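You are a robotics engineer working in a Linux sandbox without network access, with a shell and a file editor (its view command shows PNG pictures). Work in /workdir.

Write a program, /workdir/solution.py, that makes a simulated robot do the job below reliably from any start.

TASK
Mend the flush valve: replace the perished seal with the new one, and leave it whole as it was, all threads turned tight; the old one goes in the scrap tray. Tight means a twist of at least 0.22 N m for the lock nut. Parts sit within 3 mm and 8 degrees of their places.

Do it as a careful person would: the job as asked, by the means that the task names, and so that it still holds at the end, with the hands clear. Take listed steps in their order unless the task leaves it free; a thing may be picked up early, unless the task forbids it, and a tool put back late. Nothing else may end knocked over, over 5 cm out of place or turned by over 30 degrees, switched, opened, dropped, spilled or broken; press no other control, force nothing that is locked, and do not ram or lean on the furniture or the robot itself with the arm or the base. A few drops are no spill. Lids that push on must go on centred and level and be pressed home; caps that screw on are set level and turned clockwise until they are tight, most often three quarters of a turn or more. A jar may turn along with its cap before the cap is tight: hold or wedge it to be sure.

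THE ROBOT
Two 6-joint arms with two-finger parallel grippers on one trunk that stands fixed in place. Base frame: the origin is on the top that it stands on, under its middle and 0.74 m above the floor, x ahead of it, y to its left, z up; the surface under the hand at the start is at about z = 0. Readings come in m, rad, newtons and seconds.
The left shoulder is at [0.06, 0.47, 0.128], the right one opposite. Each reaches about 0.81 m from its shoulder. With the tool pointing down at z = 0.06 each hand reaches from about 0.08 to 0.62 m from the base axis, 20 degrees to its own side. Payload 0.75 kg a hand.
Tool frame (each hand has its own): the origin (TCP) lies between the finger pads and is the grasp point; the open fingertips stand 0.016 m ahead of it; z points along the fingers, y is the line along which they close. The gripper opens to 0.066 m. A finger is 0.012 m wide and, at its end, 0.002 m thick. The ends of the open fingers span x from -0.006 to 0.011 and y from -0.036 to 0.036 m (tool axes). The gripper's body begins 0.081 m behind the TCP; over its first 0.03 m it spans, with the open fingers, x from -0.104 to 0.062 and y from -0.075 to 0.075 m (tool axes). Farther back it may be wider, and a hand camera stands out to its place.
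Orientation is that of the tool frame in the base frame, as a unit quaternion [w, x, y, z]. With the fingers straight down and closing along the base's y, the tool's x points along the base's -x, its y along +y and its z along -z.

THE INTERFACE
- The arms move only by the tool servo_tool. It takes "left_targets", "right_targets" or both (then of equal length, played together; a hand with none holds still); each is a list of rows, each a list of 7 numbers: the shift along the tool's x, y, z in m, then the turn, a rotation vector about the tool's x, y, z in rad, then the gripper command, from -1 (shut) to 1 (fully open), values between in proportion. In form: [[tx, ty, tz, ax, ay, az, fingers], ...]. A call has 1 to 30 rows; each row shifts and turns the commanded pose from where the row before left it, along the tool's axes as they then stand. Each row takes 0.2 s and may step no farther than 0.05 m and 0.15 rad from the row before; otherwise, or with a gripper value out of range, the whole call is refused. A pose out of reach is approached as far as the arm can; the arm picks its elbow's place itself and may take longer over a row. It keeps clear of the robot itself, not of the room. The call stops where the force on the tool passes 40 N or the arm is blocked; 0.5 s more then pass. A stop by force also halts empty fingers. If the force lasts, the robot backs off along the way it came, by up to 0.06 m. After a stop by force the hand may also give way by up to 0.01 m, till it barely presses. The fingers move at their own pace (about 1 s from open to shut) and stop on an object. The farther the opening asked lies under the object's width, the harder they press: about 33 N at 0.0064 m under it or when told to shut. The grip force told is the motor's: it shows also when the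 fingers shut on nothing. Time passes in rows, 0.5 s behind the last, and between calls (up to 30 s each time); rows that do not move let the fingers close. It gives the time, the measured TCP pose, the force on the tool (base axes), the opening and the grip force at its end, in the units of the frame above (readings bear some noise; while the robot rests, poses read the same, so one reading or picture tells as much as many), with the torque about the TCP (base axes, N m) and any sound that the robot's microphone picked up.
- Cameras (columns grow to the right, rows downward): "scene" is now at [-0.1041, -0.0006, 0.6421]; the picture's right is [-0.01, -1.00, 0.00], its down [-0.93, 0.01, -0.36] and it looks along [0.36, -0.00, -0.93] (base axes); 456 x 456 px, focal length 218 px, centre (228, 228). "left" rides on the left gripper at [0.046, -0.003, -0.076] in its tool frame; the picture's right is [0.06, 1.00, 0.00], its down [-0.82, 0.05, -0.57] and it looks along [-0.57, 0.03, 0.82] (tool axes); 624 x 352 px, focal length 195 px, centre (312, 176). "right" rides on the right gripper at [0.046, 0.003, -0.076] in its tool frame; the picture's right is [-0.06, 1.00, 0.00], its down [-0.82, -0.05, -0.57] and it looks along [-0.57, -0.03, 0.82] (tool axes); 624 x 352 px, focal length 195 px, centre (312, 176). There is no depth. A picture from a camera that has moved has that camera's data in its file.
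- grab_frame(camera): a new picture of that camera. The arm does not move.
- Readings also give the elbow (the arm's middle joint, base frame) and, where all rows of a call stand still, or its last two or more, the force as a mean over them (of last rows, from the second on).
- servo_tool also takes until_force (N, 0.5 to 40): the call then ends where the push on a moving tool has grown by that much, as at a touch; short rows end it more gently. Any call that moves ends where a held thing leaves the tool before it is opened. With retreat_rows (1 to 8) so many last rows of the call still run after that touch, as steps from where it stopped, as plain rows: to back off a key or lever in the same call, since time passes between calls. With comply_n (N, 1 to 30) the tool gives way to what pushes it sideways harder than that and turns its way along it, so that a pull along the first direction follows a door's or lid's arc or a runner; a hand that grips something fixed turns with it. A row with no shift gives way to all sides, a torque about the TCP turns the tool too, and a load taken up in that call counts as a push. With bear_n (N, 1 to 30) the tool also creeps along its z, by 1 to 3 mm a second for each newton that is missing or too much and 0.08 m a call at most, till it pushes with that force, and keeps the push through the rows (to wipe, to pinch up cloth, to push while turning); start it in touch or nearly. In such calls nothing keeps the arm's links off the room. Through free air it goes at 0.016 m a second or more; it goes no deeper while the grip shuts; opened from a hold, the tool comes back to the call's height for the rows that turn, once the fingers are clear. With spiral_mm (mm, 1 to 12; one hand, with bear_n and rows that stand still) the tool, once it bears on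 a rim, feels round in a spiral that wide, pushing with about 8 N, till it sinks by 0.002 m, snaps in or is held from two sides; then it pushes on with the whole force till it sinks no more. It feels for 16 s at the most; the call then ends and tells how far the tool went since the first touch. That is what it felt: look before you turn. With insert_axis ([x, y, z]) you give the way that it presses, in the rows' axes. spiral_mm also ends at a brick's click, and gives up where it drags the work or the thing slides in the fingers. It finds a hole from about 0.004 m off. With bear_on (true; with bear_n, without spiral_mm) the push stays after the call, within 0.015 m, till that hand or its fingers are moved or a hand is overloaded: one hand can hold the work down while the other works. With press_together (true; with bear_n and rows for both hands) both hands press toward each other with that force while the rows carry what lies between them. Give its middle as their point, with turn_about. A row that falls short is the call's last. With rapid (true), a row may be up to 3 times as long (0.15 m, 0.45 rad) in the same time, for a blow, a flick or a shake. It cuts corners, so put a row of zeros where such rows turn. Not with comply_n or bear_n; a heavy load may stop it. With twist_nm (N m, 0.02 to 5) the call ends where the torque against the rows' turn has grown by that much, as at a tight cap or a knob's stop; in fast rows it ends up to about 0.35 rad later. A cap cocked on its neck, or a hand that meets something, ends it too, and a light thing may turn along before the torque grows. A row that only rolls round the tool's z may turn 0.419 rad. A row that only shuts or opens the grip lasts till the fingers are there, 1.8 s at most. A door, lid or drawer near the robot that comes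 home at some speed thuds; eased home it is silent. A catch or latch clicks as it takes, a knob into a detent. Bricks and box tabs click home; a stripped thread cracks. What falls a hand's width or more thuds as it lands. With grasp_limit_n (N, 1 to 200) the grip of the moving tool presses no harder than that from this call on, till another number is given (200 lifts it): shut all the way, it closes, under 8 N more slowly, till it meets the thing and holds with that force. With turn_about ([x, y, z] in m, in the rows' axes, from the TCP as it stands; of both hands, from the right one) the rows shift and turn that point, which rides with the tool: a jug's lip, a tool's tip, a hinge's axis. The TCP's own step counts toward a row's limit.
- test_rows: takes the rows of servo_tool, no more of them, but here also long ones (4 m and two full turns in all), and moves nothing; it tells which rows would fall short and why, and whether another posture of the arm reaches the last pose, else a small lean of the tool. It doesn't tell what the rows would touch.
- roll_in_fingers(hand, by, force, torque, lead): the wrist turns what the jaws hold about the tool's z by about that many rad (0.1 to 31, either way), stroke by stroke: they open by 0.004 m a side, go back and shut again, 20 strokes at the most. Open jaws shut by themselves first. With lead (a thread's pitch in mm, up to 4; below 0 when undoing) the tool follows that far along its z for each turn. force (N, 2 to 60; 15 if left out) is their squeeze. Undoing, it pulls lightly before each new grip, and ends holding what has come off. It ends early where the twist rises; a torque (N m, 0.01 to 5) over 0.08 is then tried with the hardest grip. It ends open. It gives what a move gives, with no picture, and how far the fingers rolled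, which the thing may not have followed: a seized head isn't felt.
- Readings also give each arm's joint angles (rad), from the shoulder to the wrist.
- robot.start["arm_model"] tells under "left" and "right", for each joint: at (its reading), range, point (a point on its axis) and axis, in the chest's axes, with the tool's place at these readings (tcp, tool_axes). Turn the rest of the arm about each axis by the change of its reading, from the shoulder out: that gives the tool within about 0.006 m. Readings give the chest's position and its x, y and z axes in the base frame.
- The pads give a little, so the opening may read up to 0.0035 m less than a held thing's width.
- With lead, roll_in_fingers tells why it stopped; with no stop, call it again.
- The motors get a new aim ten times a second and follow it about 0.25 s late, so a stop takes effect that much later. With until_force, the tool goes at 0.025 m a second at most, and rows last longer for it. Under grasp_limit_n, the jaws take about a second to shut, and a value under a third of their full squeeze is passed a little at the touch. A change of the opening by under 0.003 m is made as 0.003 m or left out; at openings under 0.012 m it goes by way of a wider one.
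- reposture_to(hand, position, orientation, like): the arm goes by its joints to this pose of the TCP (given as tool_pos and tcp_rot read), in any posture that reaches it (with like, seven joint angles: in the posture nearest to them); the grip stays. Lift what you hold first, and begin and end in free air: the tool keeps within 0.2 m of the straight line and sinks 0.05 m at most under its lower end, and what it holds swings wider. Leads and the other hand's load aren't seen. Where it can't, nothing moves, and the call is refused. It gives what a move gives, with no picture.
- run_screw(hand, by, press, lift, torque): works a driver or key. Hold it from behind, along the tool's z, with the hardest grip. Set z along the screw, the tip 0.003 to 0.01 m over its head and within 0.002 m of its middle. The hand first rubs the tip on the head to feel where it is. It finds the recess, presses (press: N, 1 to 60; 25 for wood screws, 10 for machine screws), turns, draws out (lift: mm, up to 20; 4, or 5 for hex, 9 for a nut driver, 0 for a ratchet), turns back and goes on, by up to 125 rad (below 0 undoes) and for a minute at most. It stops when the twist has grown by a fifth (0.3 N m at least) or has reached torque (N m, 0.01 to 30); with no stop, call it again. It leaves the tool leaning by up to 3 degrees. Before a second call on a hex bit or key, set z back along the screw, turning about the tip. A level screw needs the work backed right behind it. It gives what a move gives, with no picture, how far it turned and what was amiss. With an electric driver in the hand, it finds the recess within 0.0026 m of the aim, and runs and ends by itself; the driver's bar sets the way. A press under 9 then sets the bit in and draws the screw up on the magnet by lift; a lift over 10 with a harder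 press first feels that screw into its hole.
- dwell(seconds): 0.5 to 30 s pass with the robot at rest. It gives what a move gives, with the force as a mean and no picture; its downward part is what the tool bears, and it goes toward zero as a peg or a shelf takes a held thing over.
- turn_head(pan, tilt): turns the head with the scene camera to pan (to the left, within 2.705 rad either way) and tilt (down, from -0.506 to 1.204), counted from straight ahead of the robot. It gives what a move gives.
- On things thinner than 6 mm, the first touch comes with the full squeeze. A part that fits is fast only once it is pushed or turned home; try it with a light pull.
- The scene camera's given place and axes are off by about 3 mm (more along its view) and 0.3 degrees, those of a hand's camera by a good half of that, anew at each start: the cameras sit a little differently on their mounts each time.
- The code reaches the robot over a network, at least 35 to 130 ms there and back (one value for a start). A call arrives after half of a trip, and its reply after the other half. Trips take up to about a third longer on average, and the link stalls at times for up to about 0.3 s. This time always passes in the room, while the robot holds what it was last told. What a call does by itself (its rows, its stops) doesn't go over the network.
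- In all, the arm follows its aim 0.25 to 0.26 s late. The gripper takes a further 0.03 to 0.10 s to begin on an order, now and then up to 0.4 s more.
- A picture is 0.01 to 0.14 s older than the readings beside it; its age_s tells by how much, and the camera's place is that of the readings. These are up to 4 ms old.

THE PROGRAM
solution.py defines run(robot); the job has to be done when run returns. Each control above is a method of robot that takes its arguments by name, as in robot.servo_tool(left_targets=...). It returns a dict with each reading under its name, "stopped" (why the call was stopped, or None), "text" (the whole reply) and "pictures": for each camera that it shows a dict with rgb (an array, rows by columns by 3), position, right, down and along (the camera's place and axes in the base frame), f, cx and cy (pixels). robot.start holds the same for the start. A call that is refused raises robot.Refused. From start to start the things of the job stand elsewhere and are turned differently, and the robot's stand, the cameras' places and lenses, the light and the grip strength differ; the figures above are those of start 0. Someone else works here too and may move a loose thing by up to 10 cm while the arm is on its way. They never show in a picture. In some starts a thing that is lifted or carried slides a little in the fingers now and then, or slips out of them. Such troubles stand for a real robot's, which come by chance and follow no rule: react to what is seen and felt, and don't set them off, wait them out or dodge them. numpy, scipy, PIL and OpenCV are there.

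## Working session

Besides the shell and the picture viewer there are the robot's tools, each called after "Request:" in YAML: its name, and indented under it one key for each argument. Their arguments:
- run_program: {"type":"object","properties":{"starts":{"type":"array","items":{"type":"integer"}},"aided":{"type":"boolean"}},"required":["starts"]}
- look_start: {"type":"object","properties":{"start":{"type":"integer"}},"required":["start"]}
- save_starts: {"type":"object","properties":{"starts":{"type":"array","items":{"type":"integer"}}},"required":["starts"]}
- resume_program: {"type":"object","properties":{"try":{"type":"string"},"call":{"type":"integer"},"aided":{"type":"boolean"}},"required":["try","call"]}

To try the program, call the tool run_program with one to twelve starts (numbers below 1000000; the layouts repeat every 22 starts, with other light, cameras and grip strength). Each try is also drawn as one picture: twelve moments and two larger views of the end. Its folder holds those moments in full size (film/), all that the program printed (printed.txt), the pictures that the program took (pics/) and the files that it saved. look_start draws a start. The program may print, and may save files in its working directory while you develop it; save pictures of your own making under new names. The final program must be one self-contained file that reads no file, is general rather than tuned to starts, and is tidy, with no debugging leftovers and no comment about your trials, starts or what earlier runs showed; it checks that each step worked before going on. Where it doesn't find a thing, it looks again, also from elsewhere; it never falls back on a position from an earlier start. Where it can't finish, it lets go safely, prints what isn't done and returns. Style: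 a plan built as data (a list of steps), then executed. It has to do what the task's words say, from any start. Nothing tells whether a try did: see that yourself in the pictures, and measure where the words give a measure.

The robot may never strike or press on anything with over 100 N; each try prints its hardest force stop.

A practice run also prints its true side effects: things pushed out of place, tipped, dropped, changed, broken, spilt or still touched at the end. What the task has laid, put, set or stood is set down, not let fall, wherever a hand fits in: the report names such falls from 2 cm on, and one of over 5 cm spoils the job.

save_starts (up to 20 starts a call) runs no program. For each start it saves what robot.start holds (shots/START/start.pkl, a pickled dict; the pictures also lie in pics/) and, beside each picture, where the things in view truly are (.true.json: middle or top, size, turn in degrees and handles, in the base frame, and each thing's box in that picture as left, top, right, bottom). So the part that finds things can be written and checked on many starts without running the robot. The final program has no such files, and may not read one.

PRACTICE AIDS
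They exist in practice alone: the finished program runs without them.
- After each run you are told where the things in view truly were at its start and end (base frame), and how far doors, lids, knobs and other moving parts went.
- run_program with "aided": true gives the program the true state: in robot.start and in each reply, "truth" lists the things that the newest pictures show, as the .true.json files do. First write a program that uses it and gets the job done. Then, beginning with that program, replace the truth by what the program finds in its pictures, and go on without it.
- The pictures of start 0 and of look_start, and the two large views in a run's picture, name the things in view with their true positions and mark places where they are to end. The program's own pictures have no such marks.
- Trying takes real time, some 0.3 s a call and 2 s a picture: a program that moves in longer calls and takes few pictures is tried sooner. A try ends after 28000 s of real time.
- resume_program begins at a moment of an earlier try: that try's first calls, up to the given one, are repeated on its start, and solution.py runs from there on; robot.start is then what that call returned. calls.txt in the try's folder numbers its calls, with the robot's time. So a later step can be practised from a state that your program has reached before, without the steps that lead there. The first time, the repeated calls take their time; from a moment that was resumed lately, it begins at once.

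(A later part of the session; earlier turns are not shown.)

```bash
cd /workdir && ls && wc -l src/* && cat src/a_head.py src/b_sizes.py
```

```text
alltruth.txt
dev
pics
runs
shots
solution.py
src
start0
  112 src/a_head.py
   51 src/b_shapes.py
   43 src/b_sizes.py
  168 src/c_fit.py
   46 src/d_find.py
   43 src/e_belief.py
  313 src/f_arm.py
  126 src/g_bench.py
  535 src/h_job.py
   95 src/z_dev.py
 1532 total
"""Mends a flush valve: strips it down, swaps the seal, builds it up again and tightens the nut.

Everything is located by fitting the outlines of the known parts to the camera pictures. The
same fits teach a Kalman filter how far each arm truly is from its joint readings.
"""
from collections import namedtuple
from contextlib import suppress

import cv2
import numpy as np
from scipy.linalg import block_diag
from scipy.ndimage import gaussian_filter1d
from scipy.spatial.transform import Rotation

cv2.setNumThreads(1)
MM = 1e-3
DEG = np.pi / 180
UP = np.array([0.0, 0.0, 1.0])


# ---------------------------------------------------------------- geometry

def turn(vector):
    return cv2.Rodrigues(np.asarray(vector, float))[0]


def turn_of(matrix):
    return Rotation.from_matrix(matrix).as_rotvec()


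def norm(vector):
    return float(np.linalg.norm(vector))


def flat(point):
    return np.array([point[0], point[1], 0.0])


def bearing(vector):
    return float(np.arctan2(vector[1], vector[0]))


def wrap(angle):
    return (angle + np.pi) % (2 * np.pi) - np.pi


def toward(heading):
    return np.array([np.cos(heading), np.sin(heading), 0.0])


def squared_up(matrix):
    u, _, vt = np.linalg.svd(np.array(matrix, float))
    return u @ vt


def cross_matrix(v):
    return np.array([[0, -v[2], v[1]], [v[2], 0, -v[0]], [-v[1], v[0], 0]])


def lever(arm):
    """Carries a small (shift, turn) about one point over to the point that lies `arm` from it."""
    return np.block([[np.eye(3), -cross_matrix(arm)], [np.zeros((3, 3)), np.eye(3)]])


def carried(cov, arm):
    return lever(arm) @ cov @ lever(arm).T


def spread(shift, rise, tilt, spin):
    """Covariance of a pose from its sideways, upward, tilting and spinning deviations."""
    return np.diag(np.array([shift, shift, rise, tilt, tilt, spin]) ** 2) + 1e-12 * np.eye(6)


class Pose:
    """A place p with axes R."""

    def __init__(self, p=(0, 0, 0), R=None):
        self.p = np.array(p, float)
        self.R = np.eye(3) if R is None else np.array(R, float)

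    def __matmul__(self, other):
        return Pose(self.p + self.R @ other.p, self.R @ other.R)

    def __add__(self, shift):
        return Pose(self.p + shift, self.R)

    def inverse(self):
        return Pose(-self.R.T @ self.p, self.R.T)

    def carry(self, points):
        return points @ self.R.T + self.p

    def nudged(self, delta):
        return Pose(self.p + delta[:3], turn(delta[3:]) @ self.R)

    def minus(self, other):
        return np.r_[self.p - other.p, turn_of(self.R @ other.R.T)]

    def lean(self):
        return float(np.arccos(np.clip(self.R[2, 2], -1, 1)))

    def yaw(self):
        return bearing(self.R[:, 0])


def upright(place, yaw=0.0):
    return Pose(place, turn(yaw * UP))


def hand_axes(heading, tilt=0.0):
    """Fingers down, the camera side facing away from `heading`; a tilt leans that side upward."""
    return turn([0, 0, heading]) @ turn([0, tilt, 0]) @ np.diag([-1.0, 1.0, -1.0])
SHAPES = {
    'stand': Shape([(40, 13.8, 31.5), (6, 56, 166.2), (3.8, 168, 187)], [(3.15, 188)], rectangle(60.1, 74.4, 13.2, 5),
                   [(x, y, 3.3, 15.6) for x in (-40.4, 40.4) for y in (-50.6, 50.6)]),
    'tray': Shape(lines=rectangle(65, 50, 27.5, 14)),
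    'old seal': Shape([(28.8, 0.5, 4)], [(6.4, 4.6)], play=0.5),
    'new seal': Shape([(28.8, 0.5, 4)], [(6.4, 4.6)], play=0.5),
    'tube': Shape([(27.4, 0, 2.5), (13.7, 1, 98.8)], [(6.8, 99.8)], play=0.5),
    'cage': Shape([(35.9, 1.5, 47.3), (24, 44, 79)], [(14.5, 79.8)], play=0.6),
    'float': Shape([(28, 1.9, 22.1)], [(14.55, 22.2)], play=0.8),
    'head': Shape([(23, 0, 18.9)], [(5.4, 20)], play=0.7),
    'nut': Shape([(16.1, 0.9, 13.4)], [(4.6, 14)], play=0.1),
}

# Hue and its tolerance in degrees, range of saturation, range of brightness beside the table's.
COLOURS = {
    'table': (110, 42, 0.06, 0.31, 0.25, 1.5),
    'stand': (212, 30, 0.06, 0.80, 0.30, 1.25),
    'tray': (52, 14, 0.28, 1.00, 0.90, 9.0),
    'old seal': (38, 28, 0.10, 0.45, 0.25, 0.85),
    'new seal': (9, 14, 0.40, 1.00, 0.60, 9.0),
    'tube': (40, 35, 0.03, 0.36, 0.55, 9.0),
    'cage': (0, 75, 0.00, 0.24, 0.60, 9.0),
    'float': (210, 18, 0.33, 1.00, 0.50, 9.0),
    'head': (130, 22, 0.33, 1.00, 0.45, 9.0),
    'nut': (0, 180, 0.00, 0.14, 0.10, 0.85),
}

# The width under the fingers, the height, how far above the foot the TCP takes it, the height of
# the foot when the part is home, and the heights of the foot where its bore can catch on the way.
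Part = namedtuple('Part', 'width height grip seat gates')
PARTS = {
    'old seal': Part(0.058, 0.0045, 0.0150, 0.0563, (0.188,)),
    'new seal': Part(0.058, 0.0045, 0.0150, 0.0563, (0.188,)),
    'tube': Part(0.027, 0.100, 0.089, 0.0608, (0.188,)),
    'cage': Part(0.048, 0.080, 0.083, 0.034, (0.114,)),
    'float': Part(0.056, 0.024, 0.021, 0.114, (0.161,)),
    'head': Part(0.046, 0.020, 0.020, 0.153, (0.188,)),
    'nut': Part(0.032, 0.014, 0.018, 0.173, (0.188,)),
}
ROD_TOP = 0.188
PITCH = 0.00125
PEG_SHOULDER = 0.0243
TRAY_FLOOR = 0.003
```

```bash
cd /workdir && cat src/h_job.py
```

```text
# ---------------------------------------------------------------- the job

SLANT = 42 * DEG        # at this tilt the hand's body passes the rod while the fingers carry a seal along it
SWING = 2.9             # how far the hand rolls to either side
FLAT = 30 * DEG         # from one flat of the nut to the next
TIGHT = 0.22            # N m
WRIST_FRICTION = 0.15   # N m of the torque reading, at the most
ABOVE_ROD = ROD_TOP + 0.022
PECKS = [np.zeros(3)] + [r * toward(2.4 * k) for r, count in ((0.0012, 5), (0.0022, 9)) for k in range(count)]


class Job:
    def __init__(self, robot):
        self.robot = robot
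        belief = Belief()
        self.bench = Bench(belief)
        self.right, self.left = self.arms = Arm(robot, 'right', belief), Arm(robot, 'left', belief)

    # ---- getting about

    def travel(self, arm, goal):
        """Takes the hand to a pose on a low way that clears everything, leaving and arriving vertically."""
        start, last = arm.tool(), arm.chain.posture(goal)
        if norm(flat(goal.p - start.p)) < 0.012 and norm(goal.minus(start)[3:]) < 0.1:
            arm.move(goal)
            return
        posts = self.bench.posts() + [LOW_THINGS]
        count = int(max(norm(flat(goal.p - start.p)) / 0.025, norm(last - arm.q) / 0.15)) + 1
        way, q = [], arm.q
        for share in np.linspace(0, 1, count + 1):
            place = flat(start.p + share * (goal.p - start.p)) + min(start.p[2], goal.p[2]) * UP
            pose = Pose(place, arm.chain.forward(arm.q + share * (last - arm.q))[0].R)
            q = arm.chain.inverse(pose, q)
            while clearance(arm.balls(q, arm.width), posts) < 0.018:
                pose = pose + 0.005 * UP
                q = arm.chain.inverse(pose, q)
            way.append(pose)
        floor = np.array([pose.p[2] for pose in way])
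        floor[[0, -1]] = np.maximum(floor[[0, -1]], (start.p[2], goal.p[2]))
        apart = abs(np.arange(count + 1)[:, None] - np.arange(count + 1))
        heights = (floor - 0.04 * np.maximum(apart - 1, 0)).max(1)
        way = [Pose(flat(pose.p) + z * UP, pose.R) for pose, z in zip(way, heights)]
        way[0], way[-1] = Pose(way[0].p, start.R), Pose(way[-1].p, goal.R)
        if arm.move(*way, goal, pace=0.03 if arm.held else 0.04):
            raise Trouble('the %s hand met something on its way' % arm.hand)

    def withdraw(self, arm):
        place = arm.chain.points[0] * (1, 0.9, 0) + (0.24, 0, 0.32)
        if norm(arm.tool().p - place) > 0.12:
            self.travel(arm, Pose(place, hand_axes(arm.chain.radial(place))))

    def rise(self, arm, height):
        tool = arm.tool()
        if tool.p[2] < height - 0.005:
            arm.move(Pose(flat(tool.p) + height * UP, tool.R))

    def stance(self, arm, pose_for, heading, without, turns=range(-180, 180, 15), ample=0.03):
        """The heading near this one at which the arm has most room for a pose, and that room."""
        posts, best = self.bench.posts(without) + [MAST], (-np.inf, None, None)
        for extra in sorted(np.array(turns) * DEG, key=abs):
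            if ample - 0.006 * abs(extra) <= best[0]:
                break
            pose = pose_for(heading + extra)
            try:
                q = arm.chain.posture(pose)
                arm.chain.posture(pose + 0.06 * UP)
            except Trouble:
                continue
            room = clearance(arm.balls(q, OPEN), posts)
            merit = min(room, ample) - 0.006 * abs(extra)
            if merit > best[0]:
                best = merit, heading + extra, room
        if best[1] is None:
            raise Trouble('the %s hand cannot get there' % arm.hand)
        return best[1:]

    # ---- finding

    def scene(self):
        picture = self.robot.grab_frame(camera='scene')['pictures']['scene']
        return View(picture, camera_pose(picture))

    def seek(self, name):
        """Searches the table from the head, with the arms out of the way, and then from the hands."""
        for arm in self.arms:
            self.withdraw(arm)
        for pan in (0.0, -0.6, 0.6):
            self.robot.turn_head(pan=pan, tilt=1.2)
            found = self.bench.search(self.scene(), name)
            if found:
                break
        self.robot.turn_head(pan=0.0, tilt=1.2)
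        for arm, places in ((self.right, [(0.3, -0.35), (0.15, -0.27), (0.26, -0.15)]), (self.left, [(0.28, 0.2)])):
            for x, y in places:
                if not found:
                    self.travel(arm, Pose((x, y, 0.26), hand_axes(arm.chain.radial(np.array([x, y, 0])), 0.3)))
                    found = self.bench.search(arm.look(), name)
            self.withdraw(arm)
        if not found:
            raise Trouble('the %s was not found' % name)

    def approach(self, arm, name, pose_for):
        """Takes the hand to a pose near a thing and sees it from there, wherever it has got to."""
        for _ in range(6):
            if name not in self.bench.anchors:
                self.seek(name)
            self.travel(arm, pose_for())
            view = arm.look()
            if self.bench.sight(arm, view, name):
                if norm(pose_for().p - arm.tool().p) < 0.012:
                    return view
            elif not self.bench.search(view, name):
                self.seek(name)
        raise Trouble('the %s could not be made out' % name)

    def check(self, arm, name):
        view = arm.look()
        if not self.bench.sight(arm, view, name):
            raise Trouble('the %s is not where it was' % name)
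        return view

    def look_down_rod(self):
        arm = self.right

        def pose_for():
            top = self.bench.pose('stand').carry((ROD_TOP + 0.045) * UP)
            heading, _ = self.stance(arm, lambda h: Pose(top, hand_axes(h)), arm.chain.radial(top), ['stand'])
            return Pose(top, hand_axes(heading))

        return self.approach(arm, 'stand', pose_for)

    # ---- picking and putting

    def grasp(self, name, heading, tilt):
        """The tool's pose for taking a part where it lies."""
        foot, axes, part = self.bench.pose(name).p, hand_axes(heading, tilt), PARTS[name]
        if tilt:
            pinch = (0.003, 0, 0.008) if foot[2] > 0.01 else (0.0005, 0, 0.0125)
            return Pose(foot + part.height / 2 * UP - axes @ pinch, axes)
        return Pose(foot + part.grip * UP - axes[:, 0] * (0.005 if part.height < 0.01 else 0), axes)

    def reach_for(self, arm, name, tilt=0.0):
        """Brings the open fingers round a part."""
        on_rod = name in self.bench.built
        thing = 'stand' if on_rod else name
        beyond = 0.06 * (on_rod and not tilt)
        heading = None

        def hover():
            nonlocal heading
            heading = arm.chain.radial(self.bench.pose(name).p) - (np.pi / 2 if tilt else 0)
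            heading, _ = self.stance(arm, lambda h: self.grasp(name, h, tilt) + beyond * toward(h), heading, [thing])
            grasp = self.grasp(name, heading, tilt)
            return grasp + max(0.045, (ROD_TOP + 0.042 - grasp.p[2]) * on_rod) * UP

        arm.opening = min(PARTS[name].width + 0.03, OPEN)
        self.approach(arm, thing, hover)
        for height in (0.15, 0.08, 0.02) if on_rod and tilt else (0.025,):
            arm.move(self.grasp(name, heading, tilt) + height * UP, pace=0.02)
            self.check(arm, thing)
        if arm.move(self.grasp(name, heading, tilt), pace=0.012):
            raise Trouble('the fingers met something beside the %s' % name)
        if self.bench.pose(name).p[2] < 0.01 and PARTS[name].height < 0.01:
            arm.press(0.0015)
        else:
            self.check(arm, thing)
            arm.settle(self.grasp(name, heading, tilt), within=0.0008)

    def pick(self, arm, name, tilt=0.0):
        """Takes a part, unless the hand has it already, and lifts it clear of what it sat on."""
        bench = self.bench
        if arm.held != name:
            self.reach_for(arm, name, tilt)
            arm.take(name, bench.pose(name))
        bench.forget(name)
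        start = arm.load().p
        if not self.on_rod(arm):
            if name == 'new seal' and abs(start[2] - PEG_SHOULDER) < 0.005:
                bench.fixtures.append((*start[:2], 0.03, 0.036))
            arm.move(arm.tool() + 0.03 * UP, pace=0.01)
            arm.look()
            return
        bench.belief.loosen('stand', SETTLED * 0.2)
        for stride in [0.02] + [0.04 if tilt else 0.2] * 7:
            height = min(arm.load().p[2] + stride, ABOVE_ROD)
            arm.move(self.over_rod(arm, height), pace=0.006 if tilt else 0.01)
            if arm.load().p[2] < height - 0.006:
                arm.relax()
                raise Trouble('the %s sticks on the rod' % name)
            view = arm.look()
            if arm.load().p[2] > ABOVE_ROD - 0.008:
                return
            if tilt:
                bench.sight(arm, view, 'stand')
        raise Trouble('the %s does not come off the rod' % name)

    def on_rod(self, arm):
        foot = arm.load().p
        return norm(flat(foot - self.bench.pose('stand').p)) < 0.012 and foot[2] < ABOVE_ROD - 0.008

    def over_rod(self, arm, height, aside=0.0):
        """The tool's pose, turned as it is, that has the held part's foot on the rod's axis."""
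        return arm.tool() + (self.bench.pose('stand').carry(height * UP) + aside - arm.load().p)

    def carrying(self, arm, foot, heading, tilt):
        """The tool's pose that has the held part upright with its foot here."""
        axes, grip = hand_axes(heading, tilt), arm.grip()
        axes = turn(np.cross(axes @ grip.R[:, 2], UP)) @ axes
        return Pose(foot - axes @ grip.p, axes)

    def put(self, arm, foot, heading, tilt=0.0):
        """Stands the held part on a level surface and sees that it stays there."""
        name = arm.held
        self.travel(arm, self.carrying(arm, foot, heading, tilt) + 0.022 * UP)
        arm.look()
        goal = self.carrying(arm, foot, heading, tilt)
        lowest = goal.carry(both_fingers(FINGERTIP, arm.width) * MM)[:, 2].min()
        goal = goal + max(foot[2] - lowest, 0) * UP
        arm.move(goal + 0.004 * UP, pace=0.01)
        arm.move(goal + -0.0015 * UP, pace=0.003, touching=True)
        if arm.tool().p[2] > goal.p[2] + 0.005:
            self.bench.room[np.linalg.norm(CELLS - flat(foot), axis=2) < 0.04] = 0
            raise Trouble('something is in the way of the %s' % name)
        load = arm.load()
        self.bench.lay(name, upright(flat(load.p) + foot[2] * UP, load.yaw()), spread(0.003, 0.0003, 0.003, 0))
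        arm.let_go()
        arm.move(arm.tool() + 0.035 * UP, pace=0.015)
        self.check(arm, name)

    def put_aside(self, arm, spots, tilt=0.0):
        for spot in spots:
            try:
                heading, room = self.stance(arm, lambda h: self.carrying(arm, spot, h, tilt),
                                            arm.chain.radial(spot) - (np.pi / 2 if tilt else 0), ())
            except Trouble:
                continue
            if room > 0.015:
                return self.put(arm, spot, heading, tilt)
        raise Trouble('there is no room for the %s' % arm.held)

    # ---- working along the rod

    def thread_on(self, arm, tilt=0.0):
        """Slides the held part down the rod as far as it goes, feeling for the way in where it catches."""
        name, part = arm.held, PARTS[arm.held]

        def above(heading, aside):
            foot = self.bench.pose('stand').carry(ABOVE_ROD * UP)
            return self.carrying(arm, foot + aside * toward(heading), heading, tilt)

        heading = self.heading_at_rod(arm, tilt, lambda h: above(h, 0.06))
        self.approach(arm, 'stand', lambda: above(heading, 0.075 if tilt else 0.06 if name == 'cage' else 0.045))
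        arm.move(above(heading, 0.0), pace=0.02)
        offset = np.r_[self.bench.play.get('tube', (0, 0)), 0] if name in ('cage', 'float') else np.zeros(3)
        for gate in part.gates:
            arm.move(self.over_rod(arm, gate + 0.005, offset), pace=0.01)
            arm.look()
            arm.settle(self.over_rod(arm, gate + 0.004, offset), arm.grip().p)
            self.peck(arm, gate, offset)
        while name != 'nut' and arm.load().p[2] > part.seat + 0.0025:
            height = max(arm.load().p[2] - 0.035, part.seat - 0.002)
            arm.move(self.over_rod(arm, height, offset), pace=0.0045, touching=True, until_force=22)
            if arm.load().p[2] > height + 0.0045:
                arm.look()
                if arm.load().p[2] > max(height + 0.0045, part.seat + 0.0025):
                    self.peck(arm, arm.load().p[2], offset)
        self.bench.belief.loosen('stand', SETTLED * 0.2)

    def peck(self, arm, gate, offset):
        """Dips the held part at one spot after another till its foot gets below this height."""
        drift = np.zeros(3)
        for spot in PECKS:
            low = self.over_rod(arm, gate - 0.0075, offset + spot - drift)
            arm.move(low + 0.0105 * UP, low, pace=0.004, touching=True)
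            if arm.load().p[2] < gate - 0.0033:
                return
            drift = (drift + flat(arm.tool().p - low.p)) / 2
        raise Trouble('the %s does not go down the rod' % arm.held)

    def heading_at_rod(self, arm, tilt, pose_for):
        """The heading for putting the held part on, which for a vertical hand turns it as it was on the stand."""
        stand = self.bench.pose('stand')
        if tilt:
            foot = stand.carry(PARTS[arm.held].seat * UP)
            across = arm.chain.radial(stand.p) - np.pi / 2
            return self.stance(arm, lambda h: self.carrying(arm, foot, h, tilt), across, ['stand'])[0]
        restoring = stand.yaw() - (Pose(R=hand_axes(0.0)) @ arm.grip()).yaw()
        return self.stance(arm, pose_for, restoring, ['stand'], range(-180, 180, 60), ample=0.008)[0]

    # ---- turning the nut

    def grip_nut(self, roll, ahead=0.0):
        """Takes the nut anew with the hand rolled to this angle, `ahead` of the axis of rolling."""
        arm, bench = self.right, self.bench
        arm.let_go()
        arm.roll(roll - arm.roll_angle())
        if not bench.gauge(self.check(arm, 'stand'), 'nut'):
            raise Trouble('the nut is not on the rod')
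        heading = arm.tool().yaw() + np.pi
        arm.settle(self.grasp('nut', heading, 0.0) + ahead * toward(heading), (0, 0, 0.011))
        arm.take('nut', bench.pose('nut'), hardest=True)

    def turn_nut(self, angle, **options):
        """Turns the held nut; above zero is down the thread. Returns why it was stopped, if it was."""
        arm = self.right
        before = arm.roll_angle()
        self.bench.belief.loosen('stand', SETTLED)
        stopped = arm.roll(angle, **options)
        self.bench.built['nut'] -= (arm.roll_angle() - before) / (2 * np.pi) * PITCH
        return stopped

    def turns_lightly(self):
        self.turn_nut(-0.3)
        return abs(self.right.torque[2]) < WRIST_FRICTION + 0.08

    def break_free(self):
        """Short strokes, each from a fresh grip, till the nut turns lightly and the stand stays."""
        arm, bench, depth = self.right, self.bench, 0.0015
        for count in range(10):
            self.grip_nut(SWING - 0.3 * count, ahead=0.002)
            yaw = bench.pose('stand').yaw()
            arm.press(depth)
            light = self.turns_lightly() and self.turns_lightly()
            self.check(arm, 'stand')
            turned = wrap(bench.pose('stand').yaw() - yaw)
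            if turned > 0.12:
                self.turn_nut(turned, pace=0.06)
                depth = min(depth + 0.004, 0.012)
            arm.relax()
            if light and turned <= 0.12:
                return
        raise Trouble('the nut does not come loose')

    def comes_off(self):
        arm = self.right
        for _ in range(2):
            height = arm.tool().p[2]
            arm.press(-0.003)
            if arm.tool().p[2] < height + 0.0012 or arm.force[2] < -9.5:
                arm.relax()
                return False
        return True

    # ---- the actions of the plan

    def survey(self, name):
        for arm in self.arms:
            self.withdraw(arm)
        view = self.scene()
        if self.bench.room is None:
            self.bench.room = elbow_room(view)
        if not self.bench.search(view, name):
            self.seek(name)

    def unscrew(self, name):
        arm, bench = self.right, self.bench
        if name not in bench.built:
            return
        self.reach_for(arm, name)
        self.break_free()
        for _ in range(14):
            self.grip_nut(SWING)
            self.turn_nut(-SWING - arm.roll_angle())
            if bench.built[name] > PARTS[name].seat + 0.006 and self.comes_off():
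                return
        raise Trouble('the nut does not come off')

    def take_off(self, name):
        arm = self.right
        self.pick(arm, name)
        stand, shoulder = self.bench.pose('stand').p, flat(arm.chain.points[0])

        def suits(cells):
            return ((abs(np.linalg.norm(cells - shoulder, axis=2) - 0.31) < 0.11)
                    & (np.linalg.norm(cells - stand, axis=2) > 0.2) & (cells[..., 1] < stand[1] - 0.13))

        self.put_aside(arm, self.bench.free_spots(stand, SHAPES[name].drums[0, 0] + 0.035, suits))

    def pass_over(self, name):
        """Lays a seal where both hands can reach it."""
        bench = self.bench
        shoulders = [flat(arm.chain.points[0]) for arm in self.arms]
        if name not in bench.built and not any(arm.held for arm in self.arms):
            self.seek(name)
        if self.left.held or name in bench.anchors and norm(bench.pose(name).p - shoulders[1]) < 0.56:
            return
        self.pick(self.right, name, SLANT)

        def suits(cells):
            right, left = (np.linalg.norm(cells - shoulder, axis=2) for shoulder in shoulders)
            return (right < 0.66) & (left < 0.555) & (room >= 0.06)

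        room = elbow_room(self.scene())
        self.put_aside(self.right, bench.free_spots((0.3, 0.0), 0.06, suits), SLANT)

    def scrap(self, name):
        arm, bench = self.left, self.bench
        self.withdraw(self.right)
        self.pick(arm, name)

        def heading():
            tray = bench.pose('tray')
            radial = arm.chain.radial(tray.p)
            return radial + wrap(2 * (tray.yaw() + np.pi / 2 - radial)) / 2

        self.approach(arm, 'tray', lambda: self.carrying(arm, bench.pose('tray').p + 0.075 * UP, heading(), 0.0))
        self.put(arm, flat(bench.pose('tray').p) + TRAY_FLOOR * UP, heading())
        self.withdraw(arm)

    def put_on(self, name):
        arm, bench = self.right, self.bench
        if bench.home(name) or name == 'nut' and name in bench.built:
            return
        tilt = SLANT if name == 'new seal' else 0.0
        self.pick(arm, name, tilt)
        self.thread_on(arm, tilt)
        bench.built[name] = arm.load().p[2]
        arm.let_go()
        arm.move(arm.tool() + 0.02 * UP, pace=0.01)
        if not bench.gauge(self.check(arm, 'stand'), name) or not (name == 'nut' or bench.home(name)):
            raise Trouble('the %s is not home' % name)
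        if name != 'nut':
            bench.built[name] = PARTS[name].seat

    def screw_on(self, name):
        arm, bench = self.right, self.bench
        self.reach_for(arm, name)
        for _ in range(14):
            self.grip_nut(-SWING)
            arm.press(0.0025)
            free = min((bench.built[name] - PARTS[name].seat - 0.0008) / PITCH * 2 * np.pi, SWING - arm.roll_angle())
            stopped = free > 0.4 and self.turn_nut(free, twist_nm=0.2)
            if not stopped and SWING - arm.roll_angle() > 0.1:
                stopped = self.turn_nut(SWING - arm.roll_angle(), pace=0.1, twist_nm=0.15)
            if stopped and bench.built[name] < PARTS[name].seat + 0.0015:
                return
        raise Trouble('the nut does not run down the thread')

    def tighten(self, name):
        """Turns the nut on in small steps, by its flats, well past the twist that counts as tight."""
        arm, needed = self.right, TIGHT + WRIST_FRICTION
        for depth in (0.002, 0.005, 0.009):
            self.grip_nut(arm.roll_angle() % FLAT, ahead=0.002)
            arm.press(depth)
            twists = [0.0, 0.0]
            while len(twists) < 14 and twists[-2] < needed + 0.1:
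                self.turn_nut(0.02)
                twists = sorted(twists + [arm.torque[2]])
            arm.relax()
            if twists[-2] > needed and self.bench.home(name):
                arm.let_go()
                return
        raise Trouble('the nut does not get tight')

    def inspect(self, name):
        view = self.look_down_rod()
        if not self.bench.gauge(view, name) or not self.bench.home(name):
            raise Trouble('the %s is not home' % name)
        for arm in self.arms:
            self.withdraw(arm)

    # ---- when an attempt has failed

    def recover(self, name):
        """Frees the hands that hold nothing, and finds out whether the part has ended up on the rod."""
        bench = self.bench
        if self.right.held == 'nut' and self.on_rod(self.right) and self.right.load().p[2] < ROD_TOP - 0.003:
            bench.built['nut'] = self.right.load().p[2]
            self.right.let_go()
        for arm in self.arms:
            if not arm.held:
                arm.set_opening(OPEN)
                self.rise(arm, 0.13)
        if name not in PARTS or name in bench.anchors or any(arm.held for arm in self.arms):
            return
        heights = [bench.built.get(name, PARTS[name].seat), PARTS[name].seat + 0.007 * (name == 'nut')]
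        bench.forget(name)
        self.withdraw(self.left)
        view = self.look_down_rod()
        for height in heights:
            bench.built[name] = height
            if bench.gauge(view, name):
                return
        bench.forget(name)

    def give_up(self):
        """Sets down what the hands hold and takes them away."""
        for arm in self.arms:
            with suppress(Trouble):
                if arm.held:
                    tilt = SLANT * (arm.tool().lean() < np.pi - SLANT / 2)
                    self.pick(arm, arm.held, tilt)
                    near = self.bench.free_spots(arm.tool().p, 0.06, lambda cells: cells[..., 0] > 0.1)
                    self.put_aside(arm, near, tilt)
            with suppress(Trouble):
                arm.let_go()
                self.withdraw(arm)


Step = namedtuple('Step', 'aim thing actions')
PLAN = [
    *[Step('find the ' + name, name, [Job.survey]) for name in ('stand', 'new seal', 'tray')],
    Step('unscrew the nut and take it off', 'nut', [Job.unscrew, Job.take_off]),
    *[Step('take off the ' + name, name, [Job.take_off]) for name in ('head', 'float', 'cage', 'tube')],
    Step('put the old seal in the scrap tray', 'old seal', [Job.pass_over, Job.scrap]),
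    *[Step('put on the ' + name, name, [Job.put_on]) for name in ('new seal', 'tube', 'cage', 'float', 'head')],
    Step('screw the nut on tight', 'nut', [Job.put_on, Job.screw_on, Job.tighten, Job.inspect]),
]
ATTEMPTS = 6


def carry_out(job, step):
    """Tries a step till it has worked. Every action skips what it finds done already."""
    for attempt in range(ATTEMPTS):
        try:
            if attempt:
                job.recover(step.thing)
            for action in step.actions:
                action(job, step.thing)
            return True
        except Trouble as trouble:
            print('While trying to %s: %s.' % (step.aim, trouble))
    return False


def run(robot):
    job = Job(robot)
    for index, step in enumerate(PLAN):
        if not carry_out(job, step):
            job.give_up()
            print('Not done:', '; '.join(left.aim for left in PLAN[index:]) + '.')
            return
    print('The valve has its new seal and its nut is tight; the old seal is in the scrap tray.')
```

```bash
cd /workdir && cat src/f_arm.py src/g_bench.py
```

```text
# ---------------------------------------------------------------- the arms

JOINTS = [0, 1, 3, 4, 5, 6]
DEAD_BAND = np.array([5.5, 9.0, 8.5, 2.0, 3.5, 5.0]) / 1000
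OPEN = 0.066

# One finger in mm, from its inner face: the edges that the hand's camera sees, and its hull.
FINGER_EDGES = np.array([
    [(8.37, 3.11, 13.81), (17.41, 22.13, -30.51)], [(9.08, 0.15, 15.73), (2.1, 0.01, 15.52)],
    [(-2.17, 0.22, 13.55), (-24.49, 6.31, -47.93)], [(12.27, 8.26, -45.89), (19.29, 9.42, -53.59)],
    [(16.62, 9.1, -55.04), (2.11, 8.53, -55.34)], [(6.8, 4.07, -25.52), (8.1, 8.52, -41.64)]])
FINGER_HULL = np.array([(9, 0, 16), (8, 3, 15), (-3, 0, 15), (-25, 6, -48), (8, 4, -25), (18, 23, -30),
                        (20, 9, -54), (22, 45, -45), (-25, 45, -60)])
FINGERTIP = np.array([(10, 0, 15.5), (0.5, 0, 15.5), (-2.5, 0, 13.5)])

# Balls (x, y, z, radius) in mm that enclose a finger and the rest of the hand.
FINGER_BALLS = np.array([(4, 2, 9, 7), (1, 6, -8, 11), (-2, 12, -30, 18), (0, 22, -58, 26)])
HAND_BALLS = np.array([(-80, 0, -125, 29), (-40, 0, -110, 29), (0, -48, -105, 27), (0, 0, -108, 27), (0, 48, -105, 27),
                       (44, 0, -95, 19), (0, 0, -155, 40)])


class Trouble(Exception):
    """An attempt went wrong."""


def both_fingers(points, width):
    """Points of one finger, in mm, set out on both fingers at this opening."""
    right = np.array(points, float)
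    right[..., 1] += width / 2 / MM
    left = right.copy()
    left[..., 1] *= -1
    return np.concatenate([right, left])


class Chain:
    """The kinematics of one arm."""

    def __init__(self, start, hand):
        model, chest = start['arm_model'][hand], np.array(start['chest position'])
        self.at, self.range, points, axes = (np.array(model[key])[JOINTS] for key in ('at', 'range', 'point', 'axis'))
        self.points, self.axes = points + chest, axes / np.linalg.norm(axes, axis=1, keepdims=True)
        self.tool = Pose(model['tcp'] + chest, squared_up(model['tool_axes']).T)
        self.roll_sense = np.sign(self.axes[5] @ self.tool.R[:, 2])

    def forward(self, q):
        """The tool's pose, its Jacobian and a point on each joint."""
        link, axes, points = Pose(), np.zeros((6, 3)), np.zeros((6, 3))
        for j, (axis, point) in enumerate(zip(self.axes, self.points)):
            axes[j], points[j] = link.R @ axis, link.carry(point)
            swing = turn(axis * (q[j] - self.at[j]))
            link = link @ Pose(point - swing @ point, swing)
        tool = link @ self.tool
        return tool, np.vstack([np.cross(axes, tool.p - points).T, axes.T]), points

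    def inverse(self, pose, q):
        for _ in range(30):
            tool, jacobian, _ = self.forward(q)
            miss = pose.minus(tool)
            if norm(miss) < 2e-5:
                return q
            step = np.linalg.solve(jacobian.T @ jacobian + 1e-5 * np.eye(6), jacobian.T @ miss)
            q = q + step * min(1, 0.3 / abs(step).max())
        raise Trouble('a pose is out of reach')

    def radial(self, point):
        return bearing(point - self.points[0])

    def posture(self, pose):
        """The joint angles for a pose, with the elbow up and the wrist bent down."""
        q = np.array([self.axes[0, 2] * self.radial(pose.p), 0.3, 1.4, 0, 1.4, 0])
        q[5] = self.roll_sense * bearing(self.forward(q)[0].R.T @ pose.R[:, 0])
        q = self.inverse(pose, q)
        q[5] = wrap(q[5])
        if (q < self.range[:, 0] + 0.08).any() or (q > self.range[:, 1] - 0.08).any() or q[2] < 0.3 or q[4] < 0.35:
            raise Trouble('a pose is awkward for the arm')
        return q

    def loads(self, q):
        """Roughly, the torque of the arm's weight on each joint."""
        tool, jacobian, points = self.forward(q)
        weights = [(1, (points[1] + points[2]) / 2, 9.8), (2, (points[2] + points[4]) / 2, 9.8),
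                   (5, (points[4] + tool.p) / 2 - 0.01 * tool.R[:, 0], 8.8)]
        return sum((jacobian[3:].T * np.cross(centre - points, -weight * UP)).sum(1) * (np.arange(6) <= last)
                   for last, centre, weight in weights)


class Arm:
    """An arm whose poses are the true ones as far as they are known, and the camera on its hand.

    The joints stick, so each one is aimed past its goal by half of its dead band; `middle` is how
    far the aim lies from a joint when it rests in the middle of that band.
    """

    def __init__(self, robot, hand, belief):
        self.robot, self.hand, self.belief = robot, hand, belief
        self.chain = Chain(robot.start, hand)
        self.read(robot.start)
        self.aim, self.middle, self.opening = self.q, np.zeros(6), OPEN
        self.command = self.chain.forward(self.q)[0]
        self.held = self.hold = self.first_hold = self.span = None
        belief.reset((hand, 'offset'), np.diag([0.014, 0.008, 0.012, 0.035, 0.016, 0.045]) ** 2, [0, 0, 0.01, 0, 0, 0])
        belief.reset((hand, 'flex'), np.diag([0.001, 0.001, 0.002, 0.006, 0.004, 0.002]) ** 2, [0, 0, -0.002, 0, 0.008, 0])
        belief.reset((hand, 'local'), self.LOCAL)
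        self.find_mount()

    LOCAL = spread(0.0006, 0.0006, 0.003, 0.003)
    JITTER = spread(0.00015, 0.0002, 0.0015, 0.0015)

    def read(self, reply):
        self.q = np.array(reply[self.hand + '_joint angles'])[JOINTS]
        self.force, self.torque = (np.array(reply[self.hand + key]) for key in ('_contact_force', '_ft_torque'))
        self.width, self.squeeze = reply[self.hand + '_grip_width'], reply[self.hand + '_grip_force']

    def find_mount(self):
        """Finds where the camera sits on the hand from the fingers' outline in its first picture."""
        start = self.robot.start
        picture, quaternion = start['pictures'][self.hand], start[self.hand + '_tcp_rot']
        tool = Pose(start[self.hand + '_tool_pos'], Rotation.from_quat(np.roll(quaternion, -1)).as_matrix())
        told = tool.inverse() @ camera_pose(picture)
        fingers = Shape(lines=both_fingers(FINGER_EDGES, self.width), pace=1.5)
        prior = spread(0.002, 0.002, 0.003, 0.003)
        fit = Fit(View(picture, told), [(fingers, 0)], Pose(), carried(prior, -told.p))
        self.camera_seat = fit.pose.inverse() @ told if fit.overall > 0.6 else told
        self.belief.reset((self.hand, 'mount'), spread(0.0004, 0.0007, 0.002, 0.002) if fit.overall > 0.6 else prior)

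    # ---- where the hand truly is

    def error(self, q):
        return self.belief[self.hand, 'offset'] + self.belief[self.hand, 'flex'] * self.chain.loads(q)

    def tool(self):
        return self.chain.forward(self.q + self.error(self.q))[0].nudged(self.belief[self.hand, 'local'])

    def mount(self):
        return self.camera_seat.nudged(self.belief[self.hand, 'mount'])

    def camera(self):
        return self.tool() @ self.mount()

    def grip(self):
        """The held thing's pose in the tool frame."""
        return self.mount() @ self.hold

    def load(self):
        """The held thing's pose."""
        return self.camera() @ self.hold

    def joints(self, pose, near):
        """The readings at which the tool truly has this pose."""
        error = self.error(near)
        true = self.chain.inverse(pose.nudged(-self.belief[self.hand, 'local']), near + error)
        return true - self.error(true - error)

    def slopes(self, point):
        """How this arm's errors displace a thing that its camera sees at `point`."""
        tool, jacobian, _ = self.chain.forward(self.q + self.error(self.q))
        back = -lever(point - tool.p)
        return {(self.hand, 'offset'): back @ jacobian, (self.hand, 'flex'): back @ jacobian * self.chain.loads(self.q),
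                (self.hand, 'local'): back,
                (self.hand, 'mount'): -lever(point - self.camera().p) @ block_diag(tool.R, tool.R)}

    def balls(self, q, width):
        """Balls (x, y, z, radius) that enclose the forearm, the hand and what it holds."""
        tool, _, points = self.chain.forward(q)
        hand = np.vstack([HAND_BALLS, both_fingers(FINGER_BALLS, width)]) * MM
        if self.held:
            rim = arc(SHAPES[self.held].drums[0, 0] - 0.006, 0.006)[0][::6]
            hand = np.vstack([hand, np.c_[self.grip().carry(rim), np.full(len(rim), 0.007)]])
        forearm = np.c_[np.linspace(points[2], points[4], 7), np.full(7, 0.036)]
        return np.vstack([forearm, np.c_[tool.carry(hand[:, :3]), hand[:, 3]]])

    # ---- moving

    def send(self, rows, **options):
        """Plays rows of (shift, turn, opening). Returns why they were stopped, if they were."""
        before = self.q
        rows = [[*map(float, row[:6]), float(np.clip(row[6] / (OPEN / 2) - 1, -1, 1))] for row in rows]
        for first in range(0, len(rows), 30):
            reply = self.robot.servo_tool(**{self.hand + '_targets': rows[first:first + 30]}, **options)
            if reply['stopped']:
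                break
        self.read(reply)
        keep = np.exp(-norm((self.q - before)[:5]) / 0.8)
        self.belief.loosen((self.hand, 'local'), (1 - keep ** 2) * self.LOCAL, keep)
        if reply['stopped']:
            self.aim, self.middle, self.command = self.q, np.zeros(6), self.chain.forward(self.q)[0]
        if self.held and (self.width < self.span - 0.005 or 'left the tool' in reply['text']):
            name, self.held = self.held, None
            raise Trouble('the %s slipped out of the fingers' % name)
        return reply['stopped']

    def follow(self, goals, touching=False, **options):
        """Moves the joints through these angles, against their friction."""
        rows, at, way, aim = [], self.q, np.zeros(6), self.q + self.middle
        for goal in goals:
            moves = abs(goal - at) > 0.0012
            way, at = np.where(moves, np.sign(goal - at), way), np.where(moves, goal, at)
            aim = np.where(way != 0, goal + self.middle + way * DEAD_BAND, aim)
            start, step = self.command, self.chain.forward(aim)[0].minus(self.command)
            count = int(max(norm(step[:3]) / 0.048, norm(step[3:]) / 0.147)) + 1
            for k in range(1, count + 1):
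                pose = start.nudged(step * k / count)
                row = self.command.inverse() @ pose
                rows.append([*row.p, *turn_of(row.R), self.opening])
                self.command = pose
        before, self.aim = self.q, aim
        stopped = self.send(rows, **options)
        was, now, wanted = (self.chain.forward(q)[0].p[2] for q in (before, self.q, goals[-1]))
        if not stopped and (not touching or abs(now - wanted) < 0.1 * abs(was - wanted)):
            self.learn_middle(self.q - before, way)
        return stopped

    def learn_middle(self, travel, way):
        lag = self.aim - self.q
        trust = np.where((abs(travel) > 0.0015) & (way != 0), min(0.4 + 3 * norm(travel), 0.9), 0)
        self.middle = self.middle + trust * (lag - way * DEAD_BAND - self.middle)
        self.middle = np.clip(self.middle, lag - DEAD_BAND - 0.003, lag + DEAD_BAND + 0.003)

    def move(self, *poses, pace=0.03, touching=False, **options):
        """Takes the tool in straight lines through these poses, by `pace` in each row at most."""
        goals, here, q = [], self.tool(), self.q
        for pose in poses:
            way = pose.minus(here)
            count = int(max(norm(way[:3]) / pace, norm(way[3:]) / 0.13)) + 1
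            for k in range(1, count + 1):
                q = self.joints(here.nudged(way * k / count), q)
                goals.append(q)
            here = pose
        return self.follow(goals, touching, **options)

    def settle(self, goal, tip=(0, 0, 0), within=0.0006):
        """Corrects until the point `tip` of the tool lies where the goal has it; the wrist does the fine work."""
        for count in range(6):
            tool = self.tool()
            point = tool.carry(np.array(tip))
            miss = goal.carry(np.array(tip)) - point
            level = abs(miss[2]) < 0.0018 and norm(goal.minus(tool)[3:5]) < 0.016
            if level and norm(miss[:2]) < within + 0.00015 * count:
                return
            if level and norm(miss[:2]) < 0.0018:
                wrist = (lever(point - tool.p) @ self.chain.forward(self.q)[1])[:2, 3:5]
                step = np.linalg.solve(wrist.T @ wrist + 1e-3 * np.eye(2), wrist.T @ miss[:2])
                self.follow([self.q + np.r_[0, 0, 0, step, 0]])
            else:
                self.move(goal)

    def press(self, depth):
        """Aims this far below where the tool rests, which pushes with about 2 N for each mm."""
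        return self.move(self.tool() + -depth * UP, touching=True)

    def relax(self):
        self.follow([self.q])

    def roll_angle(self):
        return self.chain.roll_sense * self.q[5]

    def roll(self, angle, pace=0.41, **options):
        """Turns the hand about the tool's z; above zero is clockwise, seen from the wrist."""
        count = int(abs(angle) / pace) + 1
        self.aim = self.aim + np.r_[np.zeros(5), self.chain.roll_sense * angle]
        self.command = self.command @ Pose(R=turn(angle * UP))
        return self.send([[0, 0, 0, 0, 0, angle / count, self.opening]] * count, **options)

    def set_opening(self, opening):
        self.opening = min(opening, OPEN)
        self.send([[0, 0, 0, 0, 0, 0, self.opening]])

    def take(self, name, pose, hardest=False):
        """Shuts the fingers on a part that lies at this pose."""
        width = PARTS[name].width
        self.set_opening(0.0 if hardest else width - 0.010)
        if self.squeeze < 10 or not -0.0055 < self.width - width < 0.003:
            self.set_opening(width + 0.016)
            raise Trouble('the fingers missed the %s' % name)
        grip = self.tool().inverse() @ pose
        grip.p[1] = 0
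        self.held, self.span = name, self.width
        self.hold = self.first_hold = self.mount().inverse() @ grip

    def let_go(self):
        name, self.held = self.held, None
        if name:
            self.set_opening(PARTS[name].width + 0.014)

    # ---- looking

    def look(self):
        """A view from the hand with the fingers and their load marked; the load's pose is measured anew."""
        view = View(self.robot.grab_frame(camera=self.hand)['pictures'][self.hand], self.camera())
        for finger in np.split(both_fingers(FINGER_HULL, self.width) * MM, 2):
            view.cover(self.tool().carry(finger), 2)
        if self.held:
            self.measure_load(view)
            view.cover_part(SHAPES[self.held], self.load())
        return view

    def measure_load(self, view):
        """Fits the held part where it was taken, or else where it may have slid to."""
        tool = self.tool()
        axes, taken = block_diag(tool.R, tool.R), view.camera @ self.first_hold
        slack = axes @ np.diag([0.0015, 0.0006, 0.0015, 0.006, 0.025, 0.006]) ** 2 @ axes.T
        slack = carried(slack, taken.p - tool.p)
        stack = [(SHAPES[self.held], 0)]
        fit = Fit(view, stack, taken, slack)
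        if fit.overall < 0.8 or fit.surprise > 8:
            slid = max((Fit(view, stack, taken + drop * UP, 9 * slack) for drop in np.arange(-0.024, 0.007, 0.006)),
                       key=lambda rival: rival.sharpness)
            if slid.overall > max(0.75, fit.overall - 0.03):
                fit, self.first_hold = slid, view.camera.inverse() @ slid.pose
        if fit.overall > 0.7:
            self.hold = view.camera.inverse() @ fit.pose


# ---------------------------------------------------------------- the things on the table

SETTLED = spread(0.0015, 0.0002, 0.002, 3 * DEG)
SHIFTED = spread(0.005, 0.0002, 0.002, 8 * DEG)
MAST = (-0.015, 0.0, 0.05, 1.0)
LOW_THINGS = (0.0, 0.0, 9.0, 0.028)


class Bench:
    """Where the things are. `built` has the height of each part that is on the stand's rod."""

    def __init__(self, belief):
        self.belief, self.anchors, self.fixtures, self.room = belief, {}, [], None
        self.built = {name: PARTS[name].seat for name in ('old seal', 'tube', 'cage', 'float', 'head', 'nut')}
        self.play = {}

    def pose(self, name):
        if name in self.built:
            return self.pose('stand') @ Pose(self.built[name] * UP) + np.r_[self.play.get(name, (0, 0)), 0]
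        return self.anchors[name].nudged(self.belief[name])

    def lay(self, name, pose, doubt):
        self.forget(name)
        self.anchors[name] = pose
        self.belief.reset(name, doubt)

    def forget(self, name):
        for record in (self.built, self.anchors, self.play):
            record.pop(name, None)

    def stack(self, name):
        return [(SHAPES[name], 0.0)] + [(SHAPES[part], z) for part, z in self.built.items() if name == 'stand']

    def sight(self, arm, view, name):
        """Measures a thing in a view from the hand. False if it isn't about where it is believed to be."""
        for moved in (False, True):
            if moved:
                self.belief.loosen(name, SHIFTED)
            guess = self.pose(name)
            slopes = {name: np.eye(6), **arm.slopes(guess.p)}
            prior = self.belief.doubt(slopes) + carried(arm.JITTER, guess.p - arm.tool().p)
            fit = Fit(view, self.stack(name), guess, prior)
            if fit.overall > 0.65 and fit.surprise < (60 if moved and fit.overall > 0.85 else 30):
                self.belief.learn(slopes, prior, fit)
                view.camera = arm.camera()
                if name == 'stand':
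                    self.play = dict(zip(self.built, fit.shifts[1:]))
                return True
        return False

    def gauge(self, view, name):
        """Measures how high a part is on the rod. False if the view doesn't show it there."""
        shape, height = SHAPES[name], self.built[name]
        screens = [(Screen(other.drums / MM), z - height) for other, z in self.stack('stand') if other is not shape]
        fit = Fit(view, [(shape, 0.0)] + screens, self.pose(name), spread(shape.play + 0.0003, 0.002, 0.006, 0))
        if fit.overall < 0.65 or not self.tinted(view, name, fit.pose):
            return False
        self.built[name] += fit.delta[2]
        return True

    @staticmethod
    def tinted(view, name, pose):
        """Whether the top of a part at this pose has the part's colour."""
        shape = SHAPES[name]
        points = pose.carry(arc((shape.drums[-1, 0] + shape.rims[0, 0]) / 2, shape.rims[0, 1])[0])
        u, v = view.pixels(points[view.shows(points)]).round().astype(int).T
        return len(u) > 0 and coloured(view, name)[v, u].mean() > 0.3

    def guesses(self, view, name):
        """Poses from which to fit a thing, wherever the view shows its colour."""
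        if name not in PARTS:
            steps = (-0.02, 0.0, 0.02) if name == 'stand' else (0.0,)
            around = [(x, y, 0) for x in steps for y in steps]
            return [upright(place + aside, yaw) for place in patches(view, name, 0.06, 0.014)[:2]
                    for aside in around for yaw in np.arange(-90, 90, 22.5) * DEG]
        radius, _, height = SHAPES[name].drums[0]
        others = [self.pose(other).p for other in self.anchors if other != name and other in PARTS]
        return [upright(place + level * UP) for level in ((0.0, PEG_SHOULDER) if name == 'new seal' else (0.0,))
                for place in patches(view, name, radius, level + height)
                if all(norm(flat(place - other)) > 0.03 for other in others)]

    def search(self, view, name):
        """Looks for a thing all over a view, and believes it to be where it fits best."""
        best, found = -np.inf, None
        for guess in self.guesses(view, name):
            fit = Fit(view, self.stack(name), guess, spread(0.008, 0.004, 0.015, 12 * DEG))
            score = fit.sharpness - 0.005 * fit.surprise + 0.1 * (guess.p[2] == PEG_SHOULDER)
            if score > best and fit.overall > 0.7 and (name not in PARTS or self.tinted(view, name, fit.pose)):
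                best, found = score, Pose(flat(fit.pose.p) + guess.p[2] * UP, turn(fit.pose.yaw() * UP))
        if found:
            self.lay(name, found, SHIFTED)
        return found is not None

    def home(self, name):
        return name in self.built and abs(self.built[name] - PARTS[name].seat) < 0.0025

    def posts(self, without=()):
        """Upright cylinders (x, y, radius, top) that enclose the things."""
        posts = list(self.fixtures)
        for name in [*self.anchors, *self.built]:
            if name in without or (name in self.built and ('stand' in without or 'stand' not in self.anchors)):
                continue
            x, y, z = self.pose(name).p
            posts += [(x, y, r, z + high + 0.002) for r, _, high in SHAPES[name].drums]
            posts += [(x, y, norm(line[0, :2]), line[0, 2] + 0.003) for line in SHAPES[name].lines[:1]]
        return posts

    def free_spots(self, near, room, suits):
        """Bare places of the table that suit, the best first."""
        cost = np.linalg.norm(CELLS - flat(near), axis=2) - 0.6 * np.minimum(self.room, 0.09)
        cost[(self.room < room) | ~suits(CELLS)] = np.inf
        for x, y, r, _ in self.posts():
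            cost[np.linalg.norm(CELLS - (x, y, 0), axis=2) < r + room] = np.inf
        while np.isfinite(cost.min()):
            spot = CELLS[np.unravel_index(cost.argmin(), cost.shape)]
            cost[np.linalg.norm(CELLS - spot, axis=2) < 0.03] = np.inf
            yield spot


def clearance(balls, posts):
    posts = np.array(posts)
    aside = np.linalg.norm(balls[:, None, :2] - posts[:, :2], axis=2) - posts[:, 2]
    above = balls[:, None, 2] - posts[:, 3]
    return (np.hypot(np.maximum(aside, 0), np.maximum(above, 0)) - balls[:, 3:]).min()
```

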